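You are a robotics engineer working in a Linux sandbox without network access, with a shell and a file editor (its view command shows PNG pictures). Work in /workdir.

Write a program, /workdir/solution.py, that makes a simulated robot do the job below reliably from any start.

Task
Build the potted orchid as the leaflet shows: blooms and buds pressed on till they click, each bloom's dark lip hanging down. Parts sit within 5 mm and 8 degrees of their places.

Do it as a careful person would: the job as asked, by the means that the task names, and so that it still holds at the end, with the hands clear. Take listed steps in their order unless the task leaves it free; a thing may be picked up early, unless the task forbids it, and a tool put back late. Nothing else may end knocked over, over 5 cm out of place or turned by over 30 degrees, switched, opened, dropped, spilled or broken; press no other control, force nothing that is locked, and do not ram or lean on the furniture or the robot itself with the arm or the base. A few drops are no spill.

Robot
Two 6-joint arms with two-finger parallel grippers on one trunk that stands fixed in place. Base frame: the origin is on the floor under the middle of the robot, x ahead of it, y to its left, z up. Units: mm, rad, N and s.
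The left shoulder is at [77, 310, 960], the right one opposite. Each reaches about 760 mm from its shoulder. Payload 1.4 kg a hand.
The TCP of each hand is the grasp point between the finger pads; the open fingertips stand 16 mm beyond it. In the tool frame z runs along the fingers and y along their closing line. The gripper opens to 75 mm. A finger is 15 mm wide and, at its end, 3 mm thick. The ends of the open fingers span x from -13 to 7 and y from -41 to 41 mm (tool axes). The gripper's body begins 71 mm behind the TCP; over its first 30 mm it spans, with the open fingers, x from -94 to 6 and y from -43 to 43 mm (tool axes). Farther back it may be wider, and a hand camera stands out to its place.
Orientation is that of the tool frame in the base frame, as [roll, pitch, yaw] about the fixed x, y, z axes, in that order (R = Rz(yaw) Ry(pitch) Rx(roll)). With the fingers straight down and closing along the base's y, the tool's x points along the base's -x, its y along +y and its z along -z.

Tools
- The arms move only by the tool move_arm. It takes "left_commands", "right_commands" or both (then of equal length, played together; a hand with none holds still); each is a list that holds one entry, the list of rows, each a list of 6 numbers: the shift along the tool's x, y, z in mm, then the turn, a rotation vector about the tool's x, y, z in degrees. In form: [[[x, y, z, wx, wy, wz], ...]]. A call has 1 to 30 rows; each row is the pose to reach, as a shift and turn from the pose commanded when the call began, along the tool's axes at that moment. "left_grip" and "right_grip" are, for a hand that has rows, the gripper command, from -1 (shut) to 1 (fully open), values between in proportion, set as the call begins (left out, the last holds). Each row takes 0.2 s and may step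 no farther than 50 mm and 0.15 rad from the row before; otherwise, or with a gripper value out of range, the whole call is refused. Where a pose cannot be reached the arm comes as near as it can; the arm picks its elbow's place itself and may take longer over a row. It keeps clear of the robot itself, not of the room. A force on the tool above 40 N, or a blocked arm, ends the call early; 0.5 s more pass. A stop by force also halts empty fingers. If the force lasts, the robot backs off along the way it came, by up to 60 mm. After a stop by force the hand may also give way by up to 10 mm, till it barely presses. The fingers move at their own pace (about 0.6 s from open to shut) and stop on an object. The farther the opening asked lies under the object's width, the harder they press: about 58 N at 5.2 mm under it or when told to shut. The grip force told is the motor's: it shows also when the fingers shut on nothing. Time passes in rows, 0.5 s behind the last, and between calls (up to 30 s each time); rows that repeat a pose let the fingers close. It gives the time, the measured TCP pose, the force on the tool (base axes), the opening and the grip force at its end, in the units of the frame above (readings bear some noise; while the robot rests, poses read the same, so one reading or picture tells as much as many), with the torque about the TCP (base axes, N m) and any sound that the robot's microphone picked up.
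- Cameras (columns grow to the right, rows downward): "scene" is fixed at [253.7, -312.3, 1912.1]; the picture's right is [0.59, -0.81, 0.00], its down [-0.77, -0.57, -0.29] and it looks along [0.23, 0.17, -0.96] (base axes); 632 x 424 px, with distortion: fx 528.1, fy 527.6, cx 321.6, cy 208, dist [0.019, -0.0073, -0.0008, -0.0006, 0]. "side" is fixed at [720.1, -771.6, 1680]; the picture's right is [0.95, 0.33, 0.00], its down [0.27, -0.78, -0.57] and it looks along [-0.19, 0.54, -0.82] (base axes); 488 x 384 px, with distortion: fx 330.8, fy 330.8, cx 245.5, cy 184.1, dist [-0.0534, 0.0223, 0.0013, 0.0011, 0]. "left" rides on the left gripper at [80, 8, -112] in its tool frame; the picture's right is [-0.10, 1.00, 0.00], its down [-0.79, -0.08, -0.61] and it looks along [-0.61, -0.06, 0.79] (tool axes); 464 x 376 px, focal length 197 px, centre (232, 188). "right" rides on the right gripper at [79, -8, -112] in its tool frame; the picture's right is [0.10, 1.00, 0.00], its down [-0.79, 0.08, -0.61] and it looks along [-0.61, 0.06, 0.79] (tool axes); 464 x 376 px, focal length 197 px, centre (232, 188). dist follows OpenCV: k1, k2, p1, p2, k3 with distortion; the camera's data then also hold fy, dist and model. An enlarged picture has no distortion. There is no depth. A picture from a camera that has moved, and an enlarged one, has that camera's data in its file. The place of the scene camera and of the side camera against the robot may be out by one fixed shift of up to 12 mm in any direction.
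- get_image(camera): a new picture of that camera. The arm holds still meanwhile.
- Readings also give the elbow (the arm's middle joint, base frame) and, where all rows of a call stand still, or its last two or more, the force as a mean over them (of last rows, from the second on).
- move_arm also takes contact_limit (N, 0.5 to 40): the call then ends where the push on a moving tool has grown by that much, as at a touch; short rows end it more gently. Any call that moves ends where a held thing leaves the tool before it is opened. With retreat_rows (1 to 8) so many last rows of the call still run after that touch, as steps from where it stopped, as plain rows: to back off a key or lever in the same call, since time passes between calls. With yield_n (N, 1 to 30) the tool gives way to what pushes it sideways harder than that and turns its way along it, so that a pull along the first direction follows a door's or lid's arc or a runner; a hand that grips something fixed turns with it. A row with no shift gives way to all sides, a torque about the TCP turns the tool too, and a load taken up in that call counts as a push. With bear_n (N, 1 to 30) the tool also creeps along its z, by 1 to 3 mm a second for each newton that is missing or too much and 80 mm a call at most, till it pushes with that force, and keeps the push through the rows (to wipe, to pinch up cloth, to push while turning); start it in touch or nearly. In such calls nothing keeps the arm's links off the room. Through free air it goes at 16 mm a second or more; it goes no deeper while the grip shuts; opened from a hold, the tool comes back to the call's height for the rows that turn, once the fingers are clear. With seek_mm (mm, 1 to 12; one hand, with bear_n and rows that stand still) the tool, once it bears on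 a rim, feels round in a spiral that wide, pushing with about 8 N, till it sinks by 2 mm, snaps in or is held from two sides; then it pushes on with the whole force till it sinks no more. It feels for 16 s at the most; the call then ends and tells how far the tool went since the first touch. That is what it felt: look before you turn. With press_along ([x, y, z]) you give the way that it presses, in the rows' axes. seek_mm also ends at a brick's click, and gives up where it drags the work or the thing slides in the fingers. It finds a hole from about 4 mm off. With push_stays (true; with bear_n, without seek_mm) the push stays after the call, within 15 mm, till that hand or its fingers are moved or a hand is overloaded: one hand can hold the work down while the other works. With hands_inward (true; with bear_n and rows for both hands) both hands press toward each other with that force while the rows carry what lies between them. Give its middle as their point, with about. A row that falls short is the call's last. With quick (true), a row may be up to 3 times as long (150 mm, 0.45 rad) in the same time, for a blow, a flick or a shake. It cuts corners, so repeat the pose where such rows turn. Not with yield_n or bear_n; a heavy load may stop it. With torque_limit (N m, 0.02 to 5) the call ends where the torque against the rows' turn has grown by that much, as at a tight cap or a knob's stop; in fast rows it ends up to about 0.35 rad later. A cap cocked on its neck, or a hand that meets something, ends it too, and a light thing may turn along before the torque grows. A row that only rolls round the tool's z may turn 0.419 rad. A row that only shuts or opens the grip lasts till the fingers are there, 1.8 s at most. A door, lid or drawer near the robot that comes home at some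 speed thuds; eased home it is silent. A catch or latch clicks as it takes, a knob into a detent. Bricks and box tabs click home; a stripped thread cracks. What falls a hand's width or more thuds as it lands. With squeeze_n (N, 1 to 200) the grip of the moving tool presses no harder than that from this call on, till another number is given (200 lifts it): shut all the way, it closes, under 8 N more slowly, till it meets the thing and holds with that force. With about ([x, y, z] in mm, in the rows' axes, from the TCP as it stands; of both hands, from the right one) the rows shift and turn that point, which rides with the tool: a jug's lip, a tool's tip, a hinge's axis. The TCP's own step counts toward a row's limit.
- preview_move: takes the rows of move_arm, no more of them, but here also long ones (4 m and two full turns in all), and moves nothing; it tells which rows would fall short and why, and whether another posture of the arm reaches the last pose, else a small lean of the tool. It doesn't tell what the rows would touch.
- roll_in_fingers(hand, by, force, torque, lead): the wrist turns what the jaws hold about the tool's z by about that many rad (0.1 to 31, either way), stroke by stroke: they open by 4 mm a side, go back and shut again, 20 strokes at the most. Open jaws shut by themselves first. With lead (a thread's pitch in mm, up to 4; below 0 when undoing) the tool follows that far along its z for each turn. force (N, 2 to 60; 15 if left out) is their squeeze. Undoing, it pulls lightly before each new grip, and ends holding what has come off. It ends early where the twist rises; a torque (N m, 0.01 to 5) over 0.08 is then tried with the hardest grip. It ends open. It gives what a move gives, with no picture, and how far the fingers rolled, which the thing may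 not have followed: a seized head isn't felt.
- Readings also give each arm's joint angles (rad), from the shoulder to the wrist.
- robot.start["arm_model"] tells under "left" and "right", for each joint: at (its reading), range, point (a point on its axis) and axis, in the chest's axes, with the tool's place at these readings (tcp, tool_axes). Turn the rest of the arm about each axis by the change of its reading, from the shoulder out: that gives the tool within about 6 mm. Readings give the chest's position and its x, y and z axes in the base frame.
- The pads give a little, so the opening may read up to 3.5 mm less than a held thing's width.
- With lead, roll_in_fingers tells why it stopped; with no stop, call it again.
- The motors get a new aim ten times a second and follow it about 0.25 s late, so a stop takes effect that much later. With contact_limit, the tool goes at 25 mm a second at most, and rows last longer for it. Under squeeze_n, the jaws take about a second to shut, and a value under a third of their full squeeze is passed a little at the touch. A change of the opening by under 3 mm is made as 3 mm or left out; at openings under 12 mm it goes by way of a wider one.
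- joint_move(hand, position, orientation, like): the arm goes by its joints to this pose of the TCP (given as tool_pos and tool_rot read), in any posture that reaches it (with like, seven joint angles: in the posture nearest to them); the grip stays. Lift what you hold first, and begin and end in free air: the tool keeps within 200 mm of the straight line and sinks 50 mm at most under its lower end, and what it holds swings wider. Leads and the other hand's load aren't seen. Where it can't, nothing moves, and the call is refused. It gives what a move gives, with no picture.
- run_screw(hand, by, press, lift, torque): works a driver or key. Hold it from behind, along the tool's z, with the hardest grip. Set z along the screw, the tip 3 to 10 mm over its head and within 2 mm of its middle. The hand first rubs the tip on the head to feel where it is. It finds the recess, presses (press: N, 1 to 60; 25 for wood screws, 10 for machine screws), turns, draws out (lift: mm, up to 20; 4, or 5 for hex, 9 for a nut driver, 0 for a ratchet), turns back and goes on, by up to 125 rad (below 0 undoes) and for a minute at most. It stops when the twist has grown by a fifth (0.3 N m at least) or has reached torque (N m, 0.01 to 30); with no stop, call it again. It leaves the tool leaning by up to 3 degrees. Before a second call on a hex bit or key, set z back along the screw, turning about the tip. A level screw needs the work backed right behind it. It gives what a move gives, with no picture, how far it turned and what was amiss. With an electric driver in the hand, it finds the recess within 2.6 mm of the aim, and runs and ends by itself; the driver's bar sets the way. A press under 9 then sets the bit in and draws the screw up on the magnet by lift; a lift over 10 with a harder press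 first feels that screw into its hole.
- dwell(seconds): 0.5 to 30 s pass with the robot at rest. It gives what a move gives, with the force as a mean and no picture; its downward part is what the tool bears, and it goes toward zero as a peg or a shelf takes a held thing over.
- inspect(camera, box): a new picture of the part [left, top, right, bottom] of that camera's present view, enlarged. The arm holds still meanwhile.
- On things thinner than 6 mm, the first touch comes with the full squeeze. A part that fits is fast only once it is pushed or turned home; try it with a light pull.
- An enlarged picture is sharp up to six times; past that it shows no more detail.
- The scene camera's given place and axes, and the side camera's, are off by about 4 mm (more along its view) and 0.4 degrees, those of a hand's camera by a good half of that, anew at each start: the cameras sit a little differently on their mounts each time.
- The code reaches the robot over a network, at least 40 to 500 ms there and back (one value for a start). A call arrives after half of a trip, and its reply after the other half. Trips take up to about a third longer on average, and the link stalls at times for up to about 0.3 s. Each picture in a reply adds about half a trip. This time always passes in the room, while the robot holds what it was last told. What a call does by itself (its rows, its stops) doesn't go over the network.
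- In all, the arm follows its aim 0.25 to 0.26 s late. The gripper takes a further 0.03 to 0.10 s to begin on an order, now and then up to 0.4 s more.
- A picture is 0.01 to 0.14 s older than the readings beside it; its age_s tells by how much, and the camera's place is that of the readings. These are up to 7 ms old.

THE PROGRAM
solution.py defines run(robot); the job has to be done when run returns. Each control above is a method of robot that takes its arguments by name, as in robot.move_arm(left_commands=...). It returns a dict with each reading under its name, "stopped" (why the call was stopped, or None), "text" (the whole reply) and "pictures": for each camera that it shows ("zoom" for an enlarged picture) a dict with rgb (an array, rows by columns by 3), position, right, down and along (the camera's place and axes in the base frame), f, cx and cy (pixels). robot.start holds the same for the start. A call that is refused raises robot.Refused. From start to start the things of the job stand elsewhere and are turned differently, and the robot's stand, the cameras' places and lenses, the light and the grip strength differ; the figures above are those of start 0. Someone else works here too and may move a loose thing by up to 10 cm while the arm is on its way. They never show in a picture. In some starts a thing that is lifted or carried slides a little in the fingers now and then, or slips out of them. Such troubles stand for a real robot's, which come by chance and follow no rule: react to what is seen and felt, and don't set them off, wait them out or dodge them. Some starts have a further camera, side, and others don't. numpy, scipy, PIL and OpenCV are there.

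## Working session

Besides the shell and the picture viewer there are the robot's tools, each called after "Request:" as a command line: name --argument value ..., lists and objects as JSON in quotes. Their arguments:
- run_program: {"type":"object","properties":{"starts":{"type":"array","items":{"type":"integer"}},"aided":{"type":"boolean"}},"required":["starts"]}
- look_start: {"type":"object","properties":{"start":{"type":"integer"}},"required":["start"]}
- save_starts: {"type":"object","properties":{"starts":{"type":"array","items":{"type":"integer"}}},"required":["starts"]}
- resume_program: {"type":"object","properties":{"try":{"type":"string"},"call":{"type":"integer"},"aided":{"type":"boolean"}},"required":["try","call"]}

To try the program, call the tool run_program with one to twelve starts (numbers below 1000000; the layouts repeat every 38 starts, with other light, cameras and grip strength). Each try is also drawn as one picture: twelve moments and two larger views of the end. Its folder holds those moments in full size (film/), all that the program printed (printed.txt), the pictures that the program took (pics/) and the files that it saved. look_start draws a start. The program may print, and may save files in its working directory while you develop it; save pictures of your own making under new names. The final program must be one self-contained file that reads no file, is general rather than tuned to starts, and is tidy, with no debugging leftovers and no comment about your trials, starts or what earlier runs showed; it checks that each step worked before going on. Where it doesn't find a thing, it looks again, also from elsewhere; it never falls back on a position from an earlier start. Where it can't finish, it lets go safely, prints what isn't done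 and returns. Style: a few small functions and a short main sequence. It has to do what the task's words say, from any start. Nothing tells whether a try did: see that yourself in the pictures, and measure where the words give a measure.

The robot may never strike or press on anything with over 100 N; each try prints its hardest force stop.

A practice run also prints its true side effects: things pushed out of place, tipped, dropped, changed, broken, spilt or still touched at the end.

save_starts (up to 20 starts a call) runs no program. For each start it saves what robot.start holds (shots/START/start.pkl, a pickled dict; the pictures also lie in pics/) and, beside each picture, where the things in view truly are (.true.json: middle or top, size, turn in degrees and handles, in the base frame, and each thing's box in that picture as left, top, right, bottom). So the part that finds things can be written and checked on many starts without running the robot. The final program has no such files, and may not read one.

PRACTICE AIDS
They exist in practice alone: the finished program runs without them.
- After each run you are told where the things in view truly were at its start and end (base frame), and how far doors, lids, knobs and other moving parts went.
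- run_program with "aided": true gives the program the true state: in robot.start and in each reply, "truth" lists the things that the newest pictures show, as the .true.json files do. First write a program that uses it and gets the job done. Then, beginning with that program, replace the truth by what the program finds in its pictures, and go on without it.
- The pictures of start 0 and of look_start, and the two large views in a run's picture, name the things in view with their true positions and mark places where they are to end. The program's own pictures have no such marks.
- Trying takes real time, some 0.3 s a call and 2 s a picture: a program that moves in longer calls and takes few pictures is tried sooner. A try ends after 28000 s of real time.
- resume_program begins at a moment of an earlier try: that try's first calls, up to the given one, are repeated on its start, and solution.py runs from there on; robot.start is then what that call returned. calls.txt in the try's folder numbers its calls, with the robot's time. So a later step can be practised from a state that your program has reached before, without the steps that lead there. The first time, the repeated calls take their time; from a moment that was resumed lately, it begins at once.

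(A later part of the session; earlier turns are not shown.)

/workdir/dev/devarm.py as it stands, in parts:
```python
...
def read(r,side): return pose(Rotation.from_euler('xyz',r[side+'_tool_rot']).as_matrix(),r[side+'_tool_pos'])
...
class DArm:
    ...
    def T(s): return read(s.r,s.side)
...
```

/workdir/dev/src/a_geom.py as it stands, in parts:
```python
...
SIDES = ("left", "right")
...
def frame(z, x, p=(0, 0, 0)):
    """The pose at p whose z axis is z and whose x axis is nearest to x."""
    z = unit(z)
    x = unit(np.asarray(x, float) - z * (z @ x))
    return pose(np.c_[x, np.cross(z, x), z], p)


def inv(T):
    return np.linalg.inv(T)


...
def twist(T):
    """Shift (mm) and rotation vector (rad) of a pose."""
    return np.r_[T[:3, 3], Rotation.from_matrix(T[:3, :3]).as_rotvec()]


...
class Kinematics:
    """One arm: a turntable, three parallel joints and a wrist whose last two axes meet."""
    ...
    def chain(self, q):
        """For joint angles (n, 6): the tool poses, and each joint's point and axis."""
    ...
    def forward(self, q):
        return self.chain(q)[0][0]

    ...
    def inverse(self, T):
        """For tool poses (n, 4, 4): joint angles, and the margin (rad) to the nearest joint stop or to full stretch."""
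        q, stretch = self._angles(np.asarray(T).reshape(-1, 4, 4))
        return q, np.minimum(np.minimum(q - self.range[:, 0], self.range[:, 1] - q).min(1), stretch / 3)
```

View /workdir/pics/a.png

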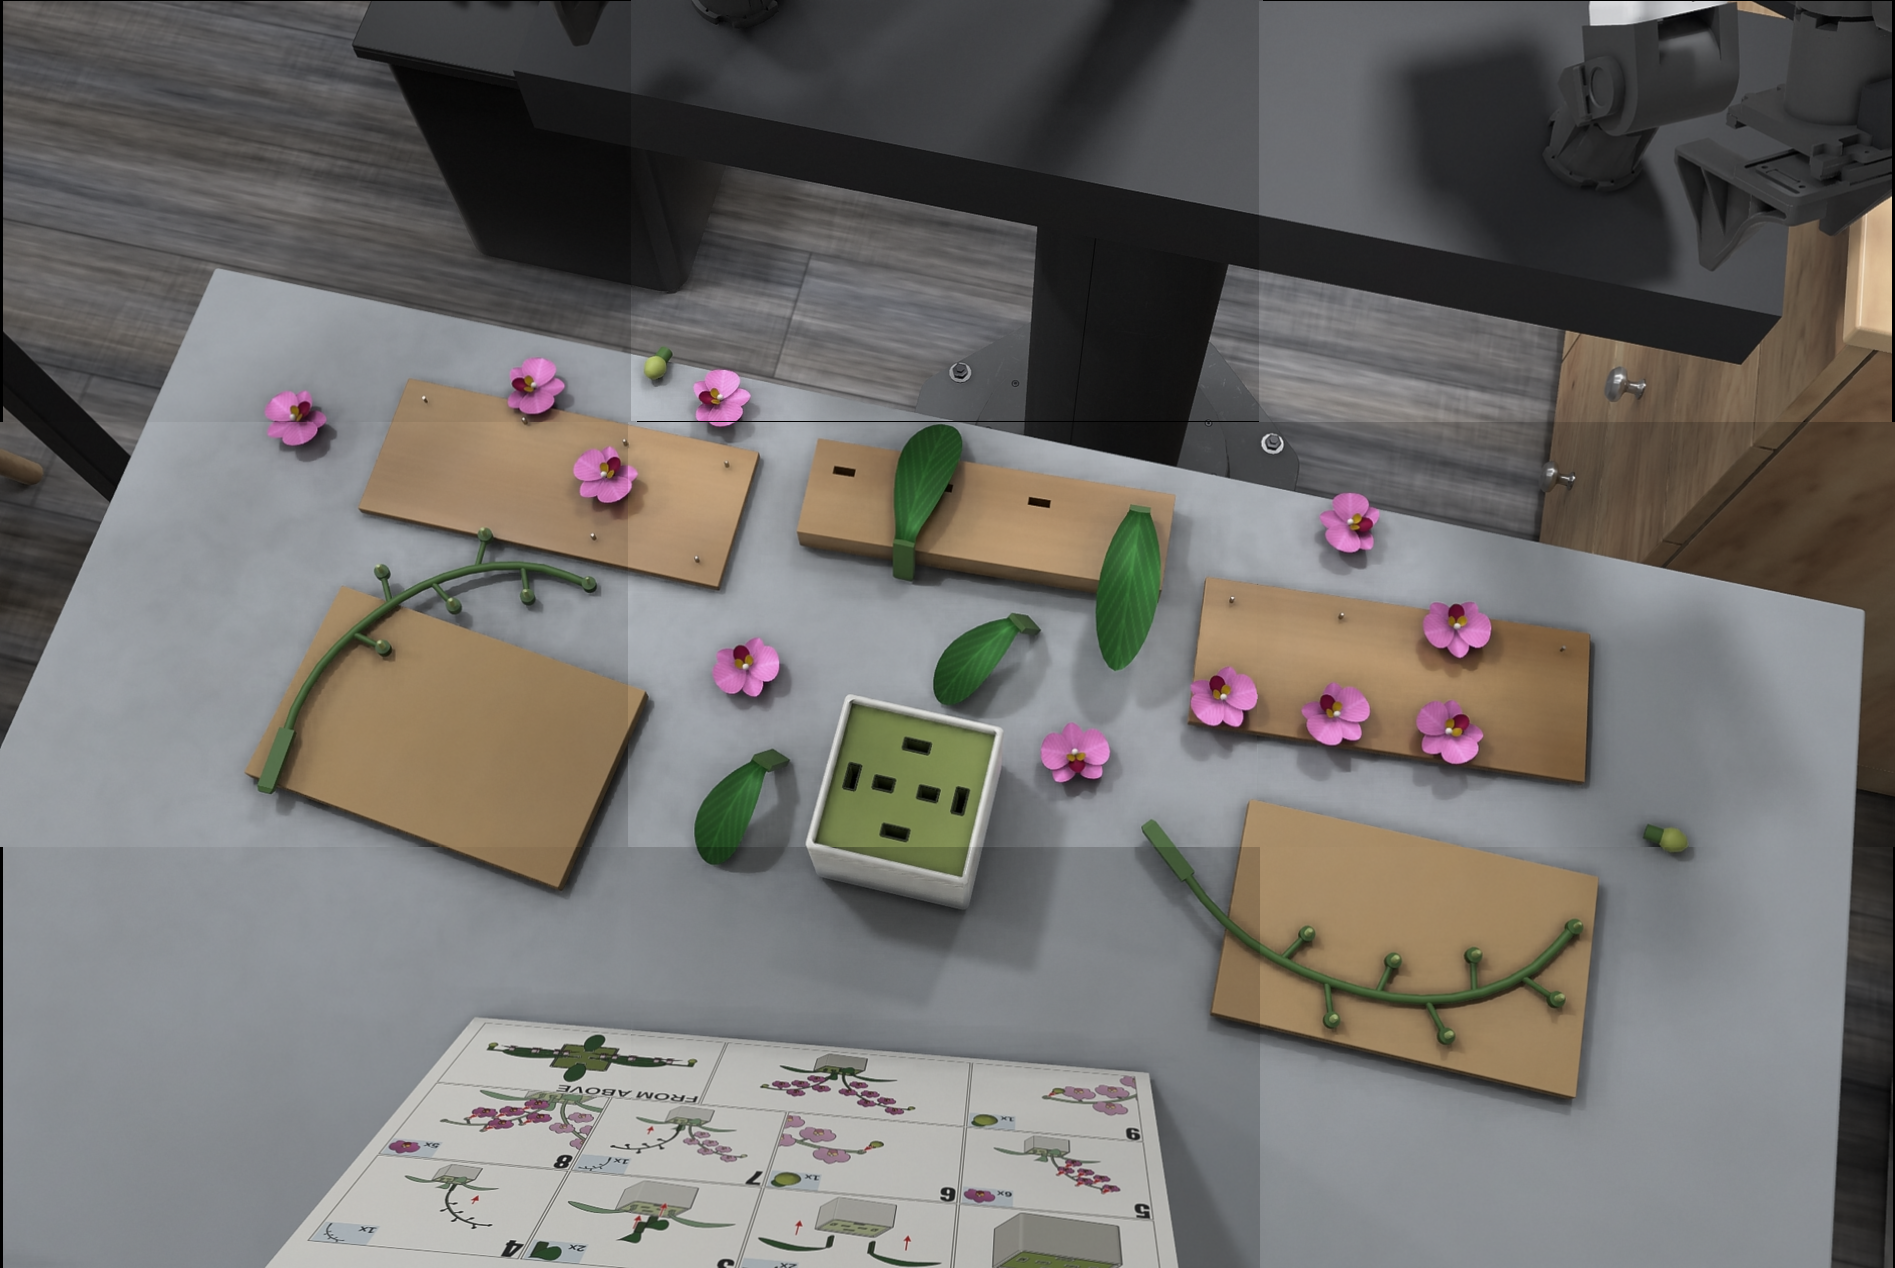

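```bash
cd /workdir && python -W ignore -c "
exec(open('dev/common.py').read())
st=pickle.load(open('shots/2/start.pkl','rb'))
print([k for k in st]); 
for s in SIDES:
    K=Kinematics(st,s); q=np.array(st[s+'_joint angles'])[K.JOINTS]; T=K.forward(q); print(T[:3,3],st[s+'_tool_pos'],K.wrist_in_tool,np.abs(K.links),K.shoulder)
    print(K.chain(q)[1][0]); print(K.chain(q)[2][0])
L=pickle.load(open('runs/008_start2/log.pkl','rb')); print(type(L),len(L)); 
l=L[0] if isinstance(L,list) else L
print({k:(v if k!='pic' else {a:(b if a!='rgb' else b.shape) for a,b in v.items()}) for k,v in l.items()})
print([(l['tag'],l['side']) for l in L])
K=Kinematics(st,'left')
print(np.array([twist(inv(K.forward(np.array(l['q'])[K.JOINTS]))@l['T'])*[1,1,1,1e3,1e3,1e3] for l in L if l['side']=='left'])[:8])
for r in range(250,800,50):
    o=[]
    for z in (755,825,900,1000):
        t=[a for a in range(-60,91,2) if K.inverse(frame([np.sin(np.radians(a)),0,-np.cos(np.radians(a))],[-np.cos(np.radians(a)),0,-np.sin(np.radians(a))],(60+r,300,z)))[1][0]>0.04]
        o.append((min(t),max(t)) if t else None)
    print(r,o)
"; head -30 runs/008_start2/calls.txt; cat dev/e6.py | head -60
```

```text
['stopped', 'text', 't', 'left_tool_pos', 'left_tool_rot', 'left_contact_force', 'left_torque', 'left_width', 'left_grasp_force', 'left_joint angles', 'left_elbow', 'right_tool_pos', 'right_tool_rot', 'right_contact_force', 'right_torque', 'right_width', 'right_grasp_force', 'right_joint angles', 'right_elbow', 'chest position', 'chest axes', 'pictures', 'arm_model']
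[ 252.23   99.85 1030.02] [252.5, 99.7, 1030.0] [ -43.99   -0.03 -166.36] [264.04 252.15  73.94] (20.012431957987097+960.1j)
[[  59.9   300.    919.2 ]
 [  75.2   287.1   960.1 ]
 [ 106.85  260.55 1220.89]
 [ 296.33  101.66 1270.2 ]
 [ 326.91   75.97 1196.48]
 [ 296.59  100.97 1160.9 ]]
[[ 0.    0.   -1.  ]
 [ 0.64  0.77  0.  ]
 [ 0.64  0.77 -0.  ]
 [ 0.64  0.77 -0.  ]
 [ 0.77 -0.64  0.01]
 [ 0.    0.01  1.  ]]
[ 303.04 -135.93  987.57] [303.3, -136.3, 987.5] [ -43.97   -0.06 -166.27] [264.04 252.21  73.98] (20.019142837073698+960.1j)
[[  59.9  -300.    919.2 ]
 [  77.29 -290.09  960.1 ]
 [ 127.01 -262.02 1217.89]
 [ 346.3  -137.84 1227.88]
 [ 381.21 -118.2  1154.19]
 [ 346.83 -137.2  1118.58]]
[[ 0.    0.    1.  ]
 [-0.49  0.87  0.  ]
 [-0.49  0.87 -0.  ]
 [-0.49  0.87  0.  ]
 [-0.87 -0.49 -0.01]
 [ 0.    0.01 -1.  ]]
<class 'list'> 87
{'tag': {'name': 'long orchid leaf', 'centre': [379.0, -69.0, 755.0], 'size': [118.0, 40.0, 57.0], 'yaw': -109.0, 'tilt': 79, 'foot_top_z': [727.0, 783.0]}, 'side': 'scene', 'pic': {'position': array([  84.6,  275.2, 2183.5]), 'right': array([-0.62, -0.79,  0.  ]), 'down': array([-0.76,  0.59, -0.28]), 'along': array([ 0.22, -0.17, -0.96]), 'f': 3664.0, 'cx': 96.5, 'cy': 293.6, 'age_s': 0.124, 'rgb': (421, 632, 3)}}
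[({'name': 'long orchid leaf', 'centre': [379.0, -69.0, 755.0], 'size': [118.0, 40.0, 57.0], 'yaw': -109.0, 'tilt': 79, 'foot_top_z': [727.0, 783.0]}, 'scene'), ({'name': 'long orchid leaf', 'centre': [379.0, -69.0, 755.0], 'size': [118.0, 40.0, 57.0], 'yaw': -109.0, 'tilt': 79, 'foot_top_z': [727.0, 783.0]}, 'side'), ({'name': 'long orchid leaf', 'centre': [378.0, 88.0, 770.0], 'size': [118.0, 40.0, 57.0], 'yaw': -1.0, 'tilt': 3, 'foot_top_z': [739.0, 801.0]}, 'scene'), ({'name': 'long orchid leaf', 'centre': [378.0, 88.0, 770.0], 'size': [118.0, 40.0, 57.0], 'yaw': -1.0, 'tilt': 3, 'foot_top_z': [739.0, 801.0]}, 'side'), ({'name': 'short orchid leaf', 'centre': [356.0, 20.0, 770.0], 'size': [78.0, 34.0, 56.0], 'yaw': -1.0, 'tilt': 3, 'foot_top_z': [740.0, 800.0]}, 'scene'), ({'name': 'short orchid leaf', 'centre': [356.0, 20.0, 770.0], 'size': [78.0, 34.0, 56.0], 'yaw': -1.0, 'tilt': 3, 'foot_top_z': [740.0, 800.0]}, 'side'), ({'name': 'short orchid leaf', 'centre': [289.0, -121.0, 762.0], 'size': [78.0, 34.0, 56.0], 'yaw': 4.0, 'tilt': 10, 'foot_top_z': [727.0, 796.0]}, 'scene'), ({'name': 'short orchid leaf', 'centre': [289.0, -121.0, 762.0], 'size': [78.0, 34.0, 56.0], 'yaw': 4.0, 'tilt': 10, 'foot_top_z': [727.0, 796.0]}, 'side'), ({'name': 'tall flower spike', 'centre': [622.0, 333.0, 759.0], 'size': [186.0, 241.0, 17.0], 'yaw': -36.0, 'tilt': 0, 'foot_top_z': [751.0, 768.0]}, 'scene'), ({'name': 'tall flower spike', 'centre': [622.0, 333.0, 759.0], 'size': [186.0, 241.0, 17.0], 'yaw': -36.0, 'tilt': 0, 'foot_top_z': [751.0, 768.0]}, 'side'), ({'name': 'short flower spike', 'centre': [503.0, -347.0, 759.0], 'size': [168.0, 210.0, 17.0], 'yaw': -105.0, 'tilt': 0, 'foot_top_z': [751.0, 768.0]}, 'scene'), ({'name': 'short flower spike', 'centre': [503.0, -347.0, 759.0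], 'size': [168.0, 210.0, 17.0], 'yaw': -105.0, 'tilt': 0, 'foot_top_z': [751.0, 768.0]}, 'side'), ({'name': 'orchid bloom', 'centre': [291.0, 170.0, 749.0], 'size': [44.0, 42.0, 19.0], 'yaw': 78.0, 'tilt': 0, 'foot_top_z': [740.0, 759.0]}, 'scene'), ({'name': 'orchid bloom', 'centre': [291.0, 170.0, 749.0], 'size': [44.0, 42.0, 19.0], 'yaw': 78.0, 'tilt': 0, 'foot_top_z': [740.0, 759.0]}, 'side'), ({'name': 'orchid bloom', 'centre': [310.0, 267.0, 750.0], 'size': [44.0, 42.0, 19.0], 'yaw': -179.0, 'tilt': 35, 'foot_top_z': [726.0, 774.0]}, 'scene'), ({'name': 'orchid bloom', 'centre': [310.0, 267.0, 750.0], 'size': [44.0, 42.0, 19.0], 'yaw': -179.0, 'tilt': 35, 'foot_top_z': [726.0, 774.0]}, 'side'), ({'name': 'orchid bud', 'centre': [273.0, 430.0, 747.0], 'size': [16.0, 16.0, 27.0], 'yaw': -141.0, 'tilt': 80, 'foot_top_z': [736.0, 758.0]}, 'scene'), ({'name': 'orchid bud', 'centre': [273.0, 430.0, 747.0], 'size': [16.0, 16.0, 27.0], 'yaw': -141.0, 'tilt': 80, 'foot_top_z': [736.0, 758.0]}, 'side'), ({'name': 'long orchid leaf', 'centre': [378.0, 88.0, 770.0], 'size': [118.0, 40.0, 57.0], 'yaw': -1.0, 'tilt': 3, 'foot_top_z': [739.0, 801.0]}, 'left'), ({'name': 'long orchid leaf', 'centre': [378.0, 88.0, 770.0], 'size': [118.0, 40.0, 57.0], 'yaw': -1.0, 'tilt': 3, 'foot_top_z': [739.0, 801.0]}, 'left'), ({'name': 'long orchid leaf', 'centre': [378.0, 88.0, 770.0], 'size': [118.0, 40.0, 57.0], 'yaw': -1.0, 'tilt': 3, 'foot_top_z': [739.0, 801.0]}, 'left'), ({'name': 'long orchid leaf', 'centre': [378.0, 88.0, 770.0], 'size': [118.0, 40.0, 57.0], 'yaw': -1.0, 'tilt': 3, 'foot_top_z': [739.0, 801.0]}, 'left'), ({'name': 'long orchid leaf', 'centre': [378.0, 88.0, 770.0], 'size': [118.0, 40.0, 57.0], 'yaw': -1.0, 'tilt': 3, 'foot_top_z': [739.0, 801.0]}, 'left'), ({'name':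 'long orchid leaf', 'centre': [378.0, 88.0, 770.0], 'size': [118.0, 40.0, 57.0], 'yaw': -1.0, 'tilt': 3, 'foot_top_z': [739.0, 801.0]}, 'left'), ({'name': 'long orchid leaf', 'centre': [378.0, 88.0, 770.0], 'size': [118.0, 40.0, 57.0], 'yaw': -1.0, 'tilt': 3, 'foot_top_z': [739.0, 801.0]}, 'left'), ({'name': 'short orchid leaf', 'centre': [356.0, 20.0, 770.0], 'size': [78.0, 34.0, 56.0], 'yaw': -1.0, 'tilt': 3, 'foot_top_z': [740.0, 800.0]}, 'left'), ({'name': 'short orchid leaf', 'centre': [356.0, 20.0, 770.0], 'size': [78.0, 34.0, 56.0], 'yaw': -1.0, 'tilt': 3, 'foot_top_z': [740.0, 800.0]}, 'left'), ({'name': 'short orchid leaf', 'centre': [356.0, 20.0, 770.0], 'size': [78.0, 34.0, 56.0], 'yaw': -1.0, 'tilt': 3, 'foot_top_z': [740.0, 800.0]}, 'left'), ({'name': 'short orchid leaf', 'centre': [356.0, 20.0, 770.0], 'size': [78.0, 34.0, 56.0], 'yaw': -1.0, 'tilt': 3, 'foot_top_z': [740.0, 800.0]}, 'left'), ({'name': 'short orchid leaf', 'centre': [356.0, 20.0, 770.0], 'size': [78.0, 34.0, 56.0], 'yaw': -1.0, 'tilt': 3, 'foot_top_z': [740.0, 800.0]}, 'left'), ({'name': 'short orchid leaf', 'centre': [356.0, 20.0, 770.0], 'size': [78.0, 34.0, 56.0], 'yaw': -1.0, 'tilt': 3, 'foot_top_z': [740.0, 800.0]}, 'left'), ({'name': 'short orchid leaf', 'centre': [356.0, 20.0, 770.0], 'size': [78.0, 34.0, 56.0], 'yaw': -1.0, 'tilt': 3, 'foot_top_z': [740.0, 800.0]}, 'left'), ({'name': 'tall flower spike', 'centre': [622.0, 333.0, 759.0], 'size': [186.0, 241.0, 17.0], 'yaw': -36.0, 'tilt': 0, 'foot_top_z': [751.0, 768.0]}, 'left'), ({'name': 'tall flower spike', 'centre': [622.0, 333.0, 759.0], 'size': [186.0, 241.0, 17.0], 'yaw': -36.0, 'tilt': 0, 'foot_top_z': [751.0, 768.0]}, 'left'), ({'name': 'tall flower spike', 'centre': [622.0, 333.0, 759.0], 'size': [186.0, 241.0, 17.0], 'yaw':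 -36.0, 'tilt': 0, 'foot_top_z': [751.0, 768.0]}, 'left'), ({'name': 'tall flower spike', 'centre': [622.0, 333.0, 759.0], 'size': [186.0, 241.0, 17.0], 'yaw': -36.0, 'tilt': 0, 'foot_top_z': [751.0, 768.0]}, 'left'), ({'name': 'tall flower spike', 'centre': [622.0, 333.0, 759.0], 'size': [186.0, 241.0, 17.0], 'yaw': -36.0, 'tilt': 0, 'foot_top_z': [751.0, 768.0]}, 'left'), ({'name': 'tall flower spike', 'centre': [622.0, 333.0, 759.0], 'size': [186.0, 241.0, 17.0], 'yaw': -36.0, 'tilt': 0, 'foot_top_z': [751.0, 768.0]}, 'left'), ({'name': 'tall flower spike', 'centre': [622.0, 333.0, 759.0], 'size': [186.0, 241.0, 17.0], 'yaw': -36.0, 'tilt': 0, 'foot_top_z': [751.0, 768.0]}, 'left'), ({'name': 'tall flower spike', 'centre': [622.0, 333.0, 759.0], 'size': [186.0, 241.0, 17.0], 'yaw': -36.0, 'tilt': 0, 'foot_top_z': [751.0, 768.0]}, 'left'), ({'name': 'tall flower spike', 'centre': [622.0, 333.0, 759.0], 'size': [186.0, 241.0, 17.0], 'yaw': -36.0, 'tilt': 0, 'foot_top_z': [751.0, 768.0]}, 'left'), ({'name': 'tall flower spike', 'centre': [622.0, 333.0, 759.0], 'size': [186.0, 241.0, 17.0], 'yaw': -36.0, 'tilt': 0, 'foot_top_z': [751.0, 768.0]}, 'left'), ({'name': 'orchid bloom', 'centre': [291.0, 170.0, 749.0], 'size': [44.0, 42.0, 19.0], 'yaw': 78.0, 'tilt': 0, 'foot_top_z': [740.0, 759.0]}, 'left'), ({'name': 'orchid bloom', 'centre': [291.0, 170.0, 749.0], 'size': [44.0, 42.0, 19.0], 'yaw': 78.0, 'tilt': 0, 'foot_top_z': [740.0, 759.0]}, 'left'), ({'name': 'orchid bloom', 'centre': [291.0, 170.0, 749.0], 'size': [44.0, 42.0, 19.0], 'yaw': 78.0, 'tilt': 0, 'foot_top_z': [740.0, 759.0]}, 'left'), ({'name': 'orchid bloom', 'centre': [291.0, 170.0, 749.0], 'size': [44.0, 42.0, 19.0], 'yaw': 78.0, 'tilt': 0, 'foot_top_z': [740.0, 759.0]}, 'left'), ({'name': 'orchid bloom',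 'centre': [291.0, 170.0, 749.0], 'size': [44.0, 42.0, 19.0], 'yaw': 78.0, 'tilt': 0, 'foot_top_z': [740.0, 759.0]}, 'left'), ({'name': 'orchid bloom', 'centre': [291.0, 170.0, 749.0], 'size': [44.0, 42.0, 19.0], 'yaw': 78.0, 'tilt': 0, 'foot_top_z': [740.0, 759.0]}, 'left'), ({'name': 'orchid bloom', 'centre': [291.0, 170.0, 749.0], 'size': [44.0, 42.0, 19.0], 'yaw': 78.0, 'tilt': 0, 'foot_top_z': [740.0, 759.0]}, 'left'), ({'name': 'orchid bloom', 'centre': [310.0, 267.0, 750.0], 'size': [44.0, 42.0, 19.0], 'yaw': -179.0, 'tilt': 35, 'foot_top_z': [726.0, 774.0]}, 'left'), ({'name': 'orchid bloom', 'centre': [310.0, 267.0, 750.0], 'size': [44.0, 42.0, 19.0], 'yaw': -179.0, 'tilt': 35, 'foot_top_z': [726.0, 774.0]}, 'left'), ({'name': 'orchid bloom', 'centre': [310.0, 267.0, 750.0], 'size': [44.0, 42.0, 19.0], 'yaw': -179.0, 'tilt': 35, 'foot_top_z': [726.0, 774.0]}, 'left'), ({'name': 'orchid bloom', 'centre': [310.0, 267.0, 750.0], 'size': [44.0, 42.0, 19.0], 'yaw': -179.0, 'tilt': 35, 'foot_top_z': [726.0, 774.0]}, 'left'), ({'name': 'orchid bloom', 'centre': [310.0, 267.0, 750.0], 'size': [44.0, 42.0, 19.0], 'yaw': -179.0, 'tilt': 35, 'foot_top_z': [726.0, 774.0]}, 'left'), ({'name': 'orchid bloom', 'centre': [310.0, 267.0, 750.0], 'size': [44.0, 42.0, 19.0], 'yaw': -179.0, 'tilt': 35, 'foot_top_z': [726.0, 774.0]}, 'left'), ({'name': 'orchid bloom', 'centre': [310.0, 267.0, 750.0], 'size': [44.0, 42.0, 19.0], 'yaw': -179.0, 'tilt': 35, 'foot_top_z': [726.0, 774.0]}, 'left'), ({'name': 'orchid bud', 'centre': [273.0, 430.0, 747.0], 'size': [16.0, 16.0, 27.0], 'yaw': -141.0, 'tilt': 80, 'foot_top_z': [736.0, 758.0]}, 'left'), ({'name': 'orchid bud', 'centre': [273.0, 430.0, 747.0], 'size': [16.0, 16.0, 27.0], 'yaw': -141.0, 'tilt': 80, 'foot_top_z': [736.0, 758.0]},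 'left'), ({'name': 'orchid bud', 'centre': [273.0, 430.0, 747.0], 'size': [16.0, 16.0, 27.0], 'yaw': -141.0, 'tilt': 80, 'foot_top_z': [736.0, 758.0]}, 'left'), ({'name': 'orchid bud', 'centre': [273.0, 430.0, 747.0], 'size': [16.0, 16.0, 27.0], 'yaw': -141.0, 'tilt': 80, 'foot_top_z': [736.0, 758.0]}, 'left'), ({'name': 'orchid bud', 'centre': [273.0, 430.0, 747.0], 'size': [16.0, 16.0, 27.0], 'yaw': -141.0, 'tilt': 80, 'foot_top_z': [736.0, 758.0]}, 'left'), ({'name': 'orchid bud', 'centre': [273.0, 430.0, 747.0], 'size': [16.0, 16.0, 27.0], 'yaw': -141.0, 'tilt': 80, 'foot_top_z': [736.0, 758.0]}, 'left'), ({'name': 'orchid bud', 'centre': [273.0, 430.0, 747.0], 'size': [16.0, 16.0, 27.0], 'yaw': -141.0, 'tilt': 80, 'foot_top_z': [736.0, 758.0]}, 'left'), ({'name': 'long orchid leaf', 'centre': [379.0, -69.0, 755.0], 'size': [118.0, 40.0, 57.0], 'yaw': -109.0, 'tilt': 79, 'foot_top_z': [727.0, 783.0]}, 'right'), ({'name': 'long orchid leaf', 'centre': [379.0, -69.0, 755.0], 'size': [118.0, 40.0, 57.0], 'yaw': -109.0, 'tilt': 79, 'foot_top_z': [727.0, 783.0]}, 'right'), ({'name': 'long orchid leaf', 'centre': [379.0, -69.0, 755.0], 'size': [118.0, 40.0, 57.0], 'yaw': -109.0, 'tilt': 79, 'foot_top_z': [727.0, 783.0]}, 'right'), ({'name': 'long orchid leaf', 'centre': [379.0, -69.0, 755.0], 'size': [118.0, 40.0, 57.0], 'yaw': -109.0, 'tilt': 79, 'foot_top_z': [727.0, 783.0]}, 'right'), ({'name': 'long orchid leaf', 'centre': [379.0, -69.0, 755.0], 'size': [118.0, 40.0, 57.0], 'yaw': -109.0, 'tilt': 79, 'foot_top_z': [727.0, 783.0]}, 'right'), ({'name': 'long orchid leaf', 'centre': [379.0, -69.0, 755.0], 'size': [118.0, 40.0, 57.0], 'yaw': -109.0, 'tilt': 79, 'foot_top_z': [727.0, 783.0]}, 'right'), ({'name': 'long orchid leaf', 'centre': [379.0, -69.0, 755.0], 'size':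 [118.0, 40.0, 57.0], 'yaw': -109.0, 'tilt': 79, 'foot_top_z': [727.0, 783.0]}, 'right'), ({'name': 'short orchid leaf', 'centre': [289.0, -121.0, 762.0], 'size': [78.0, 34.0, 56.0], 'yaw': 4.0, 'tilt': 10, 'foot_top_z': [727.0, 796.0]}, 'right'), ({'name': 'short orchid leaf', 'centre': [289.0, -121.0, 762.0], 'size': [78.0, 34.0, 56.0], 'yaw': 4.0, 'tilt': 10, 'foot_top_z': [727.0, 796.0]}, 'right'), ({'name': 'short orchid leaf', 'centre': [289.0, -121.0, 762.0], 'size': [78.0, 34.0, 56.0], 'yaw': 4.0, 'tilt': 10, 'foot_top_z': [727.0, 796.0]}, 'right'), ({'name': 'short orchid leaf', 'centre': [289.0, -121.0, 762.0], 'size': [78.0, 34.0, 56.0], 'yaw': 4.0, 'tilt': 10, 'foot_top_z': [727.0, 796.0]}, 'right'), ({'name': 'short orchid leaf', 'centre': [289.0, -121.0, 762.0], 'size': [78.0, 34.0, 56.0], 'yaw': 4.0, 'tilt': 10, 'foot_top_z': [727.0, 796.0]}, 'right'), ({'name': 'short orchid leaf', 'centre': [289.0, -121.0, 762.0], 'size': [78.0, 34.0, 56.0], 'yaw': 4.0, 'tilt': 10, 'foot_top_z': [727.0, 796.0]}, 'right'), ({'name': 'short orchid leaf', 'centre': [289.0, -121.0, 762.0], 'size': [78.0, 34.0, 56.0], 'yaw': 4.0, 'tilt': 10, 'foot_top_z': [727.0, 796.0]}, 'right'), ({'name': 'short flower spike', 'centre': [503.0, -347.0, 759.0], 'size': [168.0, 210.0, 17.0], 'yaw': -105.0, 'tilt': 0, 'foot_top_z': [751.0, 768.0]}, 'right'), ({'name': 'short flower spike', 'centre': [503.0, -347.0, 759.0], 'size': [168.0, 210.0, 17.0], 'yaw': -105.0, 'tilt': 0, 'foot_top_z': [751.0, 768.0]}, 'right'), ({'name': 'short flower spike', 'centre': [503.0, -347.0, 759.0], 'size': [168.0, 210.0, 17.0], 'yaw': -105.0, 'tilt': 0, 'foot_top_z': [751.0, 768.0]}, 'right'), ({'name': 'short flower spike', 'centre': [503.0, -347.0, 759.0], 'size': [168.0, 210.0, 17.0], 'yaw': -105.0, 'tilt':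 0, 'foot_top_z': [751.0, 768.0]}, 'right'), ({'name': 'short flower spike', 'centre': [503.0, -347.0, 759.0], 'size': [168.0, 210.0, 17.0], 'yaw': -105.0, 'tilt': 0, 'foot_top_z': [751.0, 768.0]}, 'right'), ({'name': 'short flower spike', 'centre': [503.0, -347.0, 759.0], 'size': [168.0, 210.0, 17.0], 'yaw': -105.0, 'tilt': 0, 'foot_top_z': [751.0, 768.0]}, 'right'), ({'name': 'short flower spike', 'centre': [503.0, -347.0, 759.0], 'size': [168.0, 210.0, 17.0], 'yaw': -105.0, 'tilt': 0, 'foot_top_z': [751.0, 768.0]}, 'right'), ({'name': 'short flower spike', 'centre': [503.0, -347.0, 759.0], 'size': [168.0, 210.0, 17.0], 'yaw': -105.0, 'tilt': 0, 'foot_top_z': [751.0, 768.0]}, 'right'), ({'name': 'short flower spike', 'centre': [503.0, -347.0, 759.0], 'size': [168.0, 210.0, 17.0], 'yaw': -105.0, 'tilt': 0, 'foot_top_z': [751.0, 768.0]}, 'right'), ({'name': 'short flower spike', 'centre': [503.0, -347.0, 759.0], 'size': [168.0, 210.0, 17.0], 'yaw': -105.0, 'tilt': 0, 'foot_top_z': [751.0, 768.0]}, 'right')]
[[ 0.21  0.11  0.57 -1.14  1.31 -1.89]
 [-0.54 -0.12 -0.43  0.68 -0.06 -2.15]
 [ 0.23 -0.28  0.19  1.45 -0.35  1.52]
 [ 0.12 -0.02  0.12 -0.84 -1.22  1.55]
 [-0.63  0.15  0.2   0.33 -0.23 -0.42]
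 [-0.2   0.58  0.24 -0.82  1.28 -0.65]
 [-0.28 -0.36 -0.52  1.41  0.28 -0.41]
 [-0.16 -0.23 -0.    0.09 -0.36 -0.11]]
250 [(-50, 42), (-42, 48), (-30, 62), (-6, 86)]
300 [(-40, 56), (-32, 60), (-22, 68), (-2, 88)]
350 [(-30, 62), (-24, 70), (-14, 82), (2, 90)]
400 [(-20, 66), (-16, 74), (-8, 84), (8, 90)]
450 [(-8, 72), (-6, 78), (2, 88), (14, 90)]
500 [(4, 78), (6, 84), (12, 90), (24, 90)]
550 [(16, 84), (18, 88), (24, 90), (34, 90)]
600 [(28, 90), (30, 90), (34, 90), (44, 90)]
650 [(40, 90), (42, 90), (46, 90), (54, 90)]
700 [(56, 90), (56, 90), (58, 90), (66, 90)]
750 [None, (76, 90), (76, 90), (84, 90)]
1 2.8 s move_arm
2 5.4 s move_arm
3 5.4 s inspect
4 5.5 s inspect
5 5.6 s inspect
6 5.7 s inspect
7 5.8 s inspect
8 5.9 s inspect
9 6.0 s inspect
10 6.1 s inspect
11 6.2 s inspect
12 6.3 s inspect
13 6.5 s inspect
14 6.6 s inspect
15 6.7 s inspect
16 6.8 s inspect
17 6.9 s inspect
18 7.0 s inspect
19 7.1 s inspect
20 7.2 s inspect
21 8.0 s move_arm
22 11.0 s move_arm
23 12.2 s move_arm
24 12.2 s inspect
25 13.1 s move_arm
26 14.6 s move_arm
27 15.8 s move_arm
28 15.8 s inspect
29 16.6 s move_arm
30 18.8 s move_arm
def run(robot):
    A=arms(robot); L=[]; log=[]
    rng=np.random.default_rng(0)
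    a=A['right']; b=A['left']
    def jm(a,T):
        if a.ok(T): a.go(T)
        else: print('no',a.side,a.K.inverse(T))
    jm(b,toolpose([450,330,1150],0,-10))
    T0=toolpose([480,-150,1150],10,-10); jm(a,T0)
    for g in (1,0,-0.7,-1):
        for h in (a,b):
            h.rows([h.cmd]*4,grip=g); w=h.r[h.side+'_width']
            for sg in ((1,-1) if g>-0.5 else (0,)):
                h.shoot(apply(h.T,[0,sg*w/2,0]),22,log,('own',g,sg))
            log.append(dict(tag=('full',g),side=h.side,pic=robot.get_image(camera=h.side)['pictures'][h.side],T=h.T,width=w))
    # side views of the right gripper
    P=np.array([520,0,1120.])
    for g in (-1,1):
      for roll,az in ((0,10),(-90,10),(90,10),(0,50)):
        a.rows([a.cmd],grip=g)
        jm(a,toolpose(P,az,0,roll=roll)); a.rows([a.cmd]*3)
        jm(b,toolpose(P+[-20,110,70],-65,10)); b.rows([b.cmd]*3,grip=1)
        a.r=b.r
        b.shoot(apply(a.T,[-10,0,-20]),60,log,('side',g,roll,az)); log[-1]['other']=a.T; log[-1]['ow']=a.r['right_width']
    jm(b,toolpose([400,400,1100],0,30))
    T0=toolpose([480,-150,960],0,0); jm(a,shift(z=100)@T0); a.go(T0)
    K=a.K; q0=K.inverse(T0)[0][0]; band=np.array([7,20,20,13,13,12])*1e-3
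    def rec(tag,qd,qs):
        r=a.rows(list(K.chain(np.array(qs))[0])); L.append((tag,qd,np.array(r['right_joint angles'])[[0,1,3,4,5,6]],a.T,r['t']))
    s=np.sign(q0-K.inverse(T0@shift(z=-20))[0][0])
    for i in range(10):
        qd=q0+rng.normal(size=6)*0.003
        for tag,n in (('fast',1),('mid',3),('slow',8)):
            rec(tag,qd,[qd-s*3*band]*3+[qd-s*3*band+s*4*band*(k+1)/n for k in range(n)]+[qd+s*band]*3)
        rec('dither',qd,[qd+band*[1,1,-1,1,1,1]*amp*(-1)**k for k,amp in enumerate(np.linspace(1.7,0.5,12))]+[qd]*2)
        rec('dither2',qd,[qd+band*[1,1,-1,1,1,1]*amp*(-1)**k for k,amp in enumerate(np.linspace(1.6,0.6,13)) for _ in range(2)]+[qd]*2)
        Td=K.forward(qd)
        rec('line',qd,[K.inverse(Td@shift(z=z))[0][0]+s*band*(1 if k>2 else -1) for k,z in enumerate([-24,-24,-24,-20,-16,-12,-8,-4,0,0,0,0])])
    pickle.dump((L,log),open('log.pkl','wb'))
```

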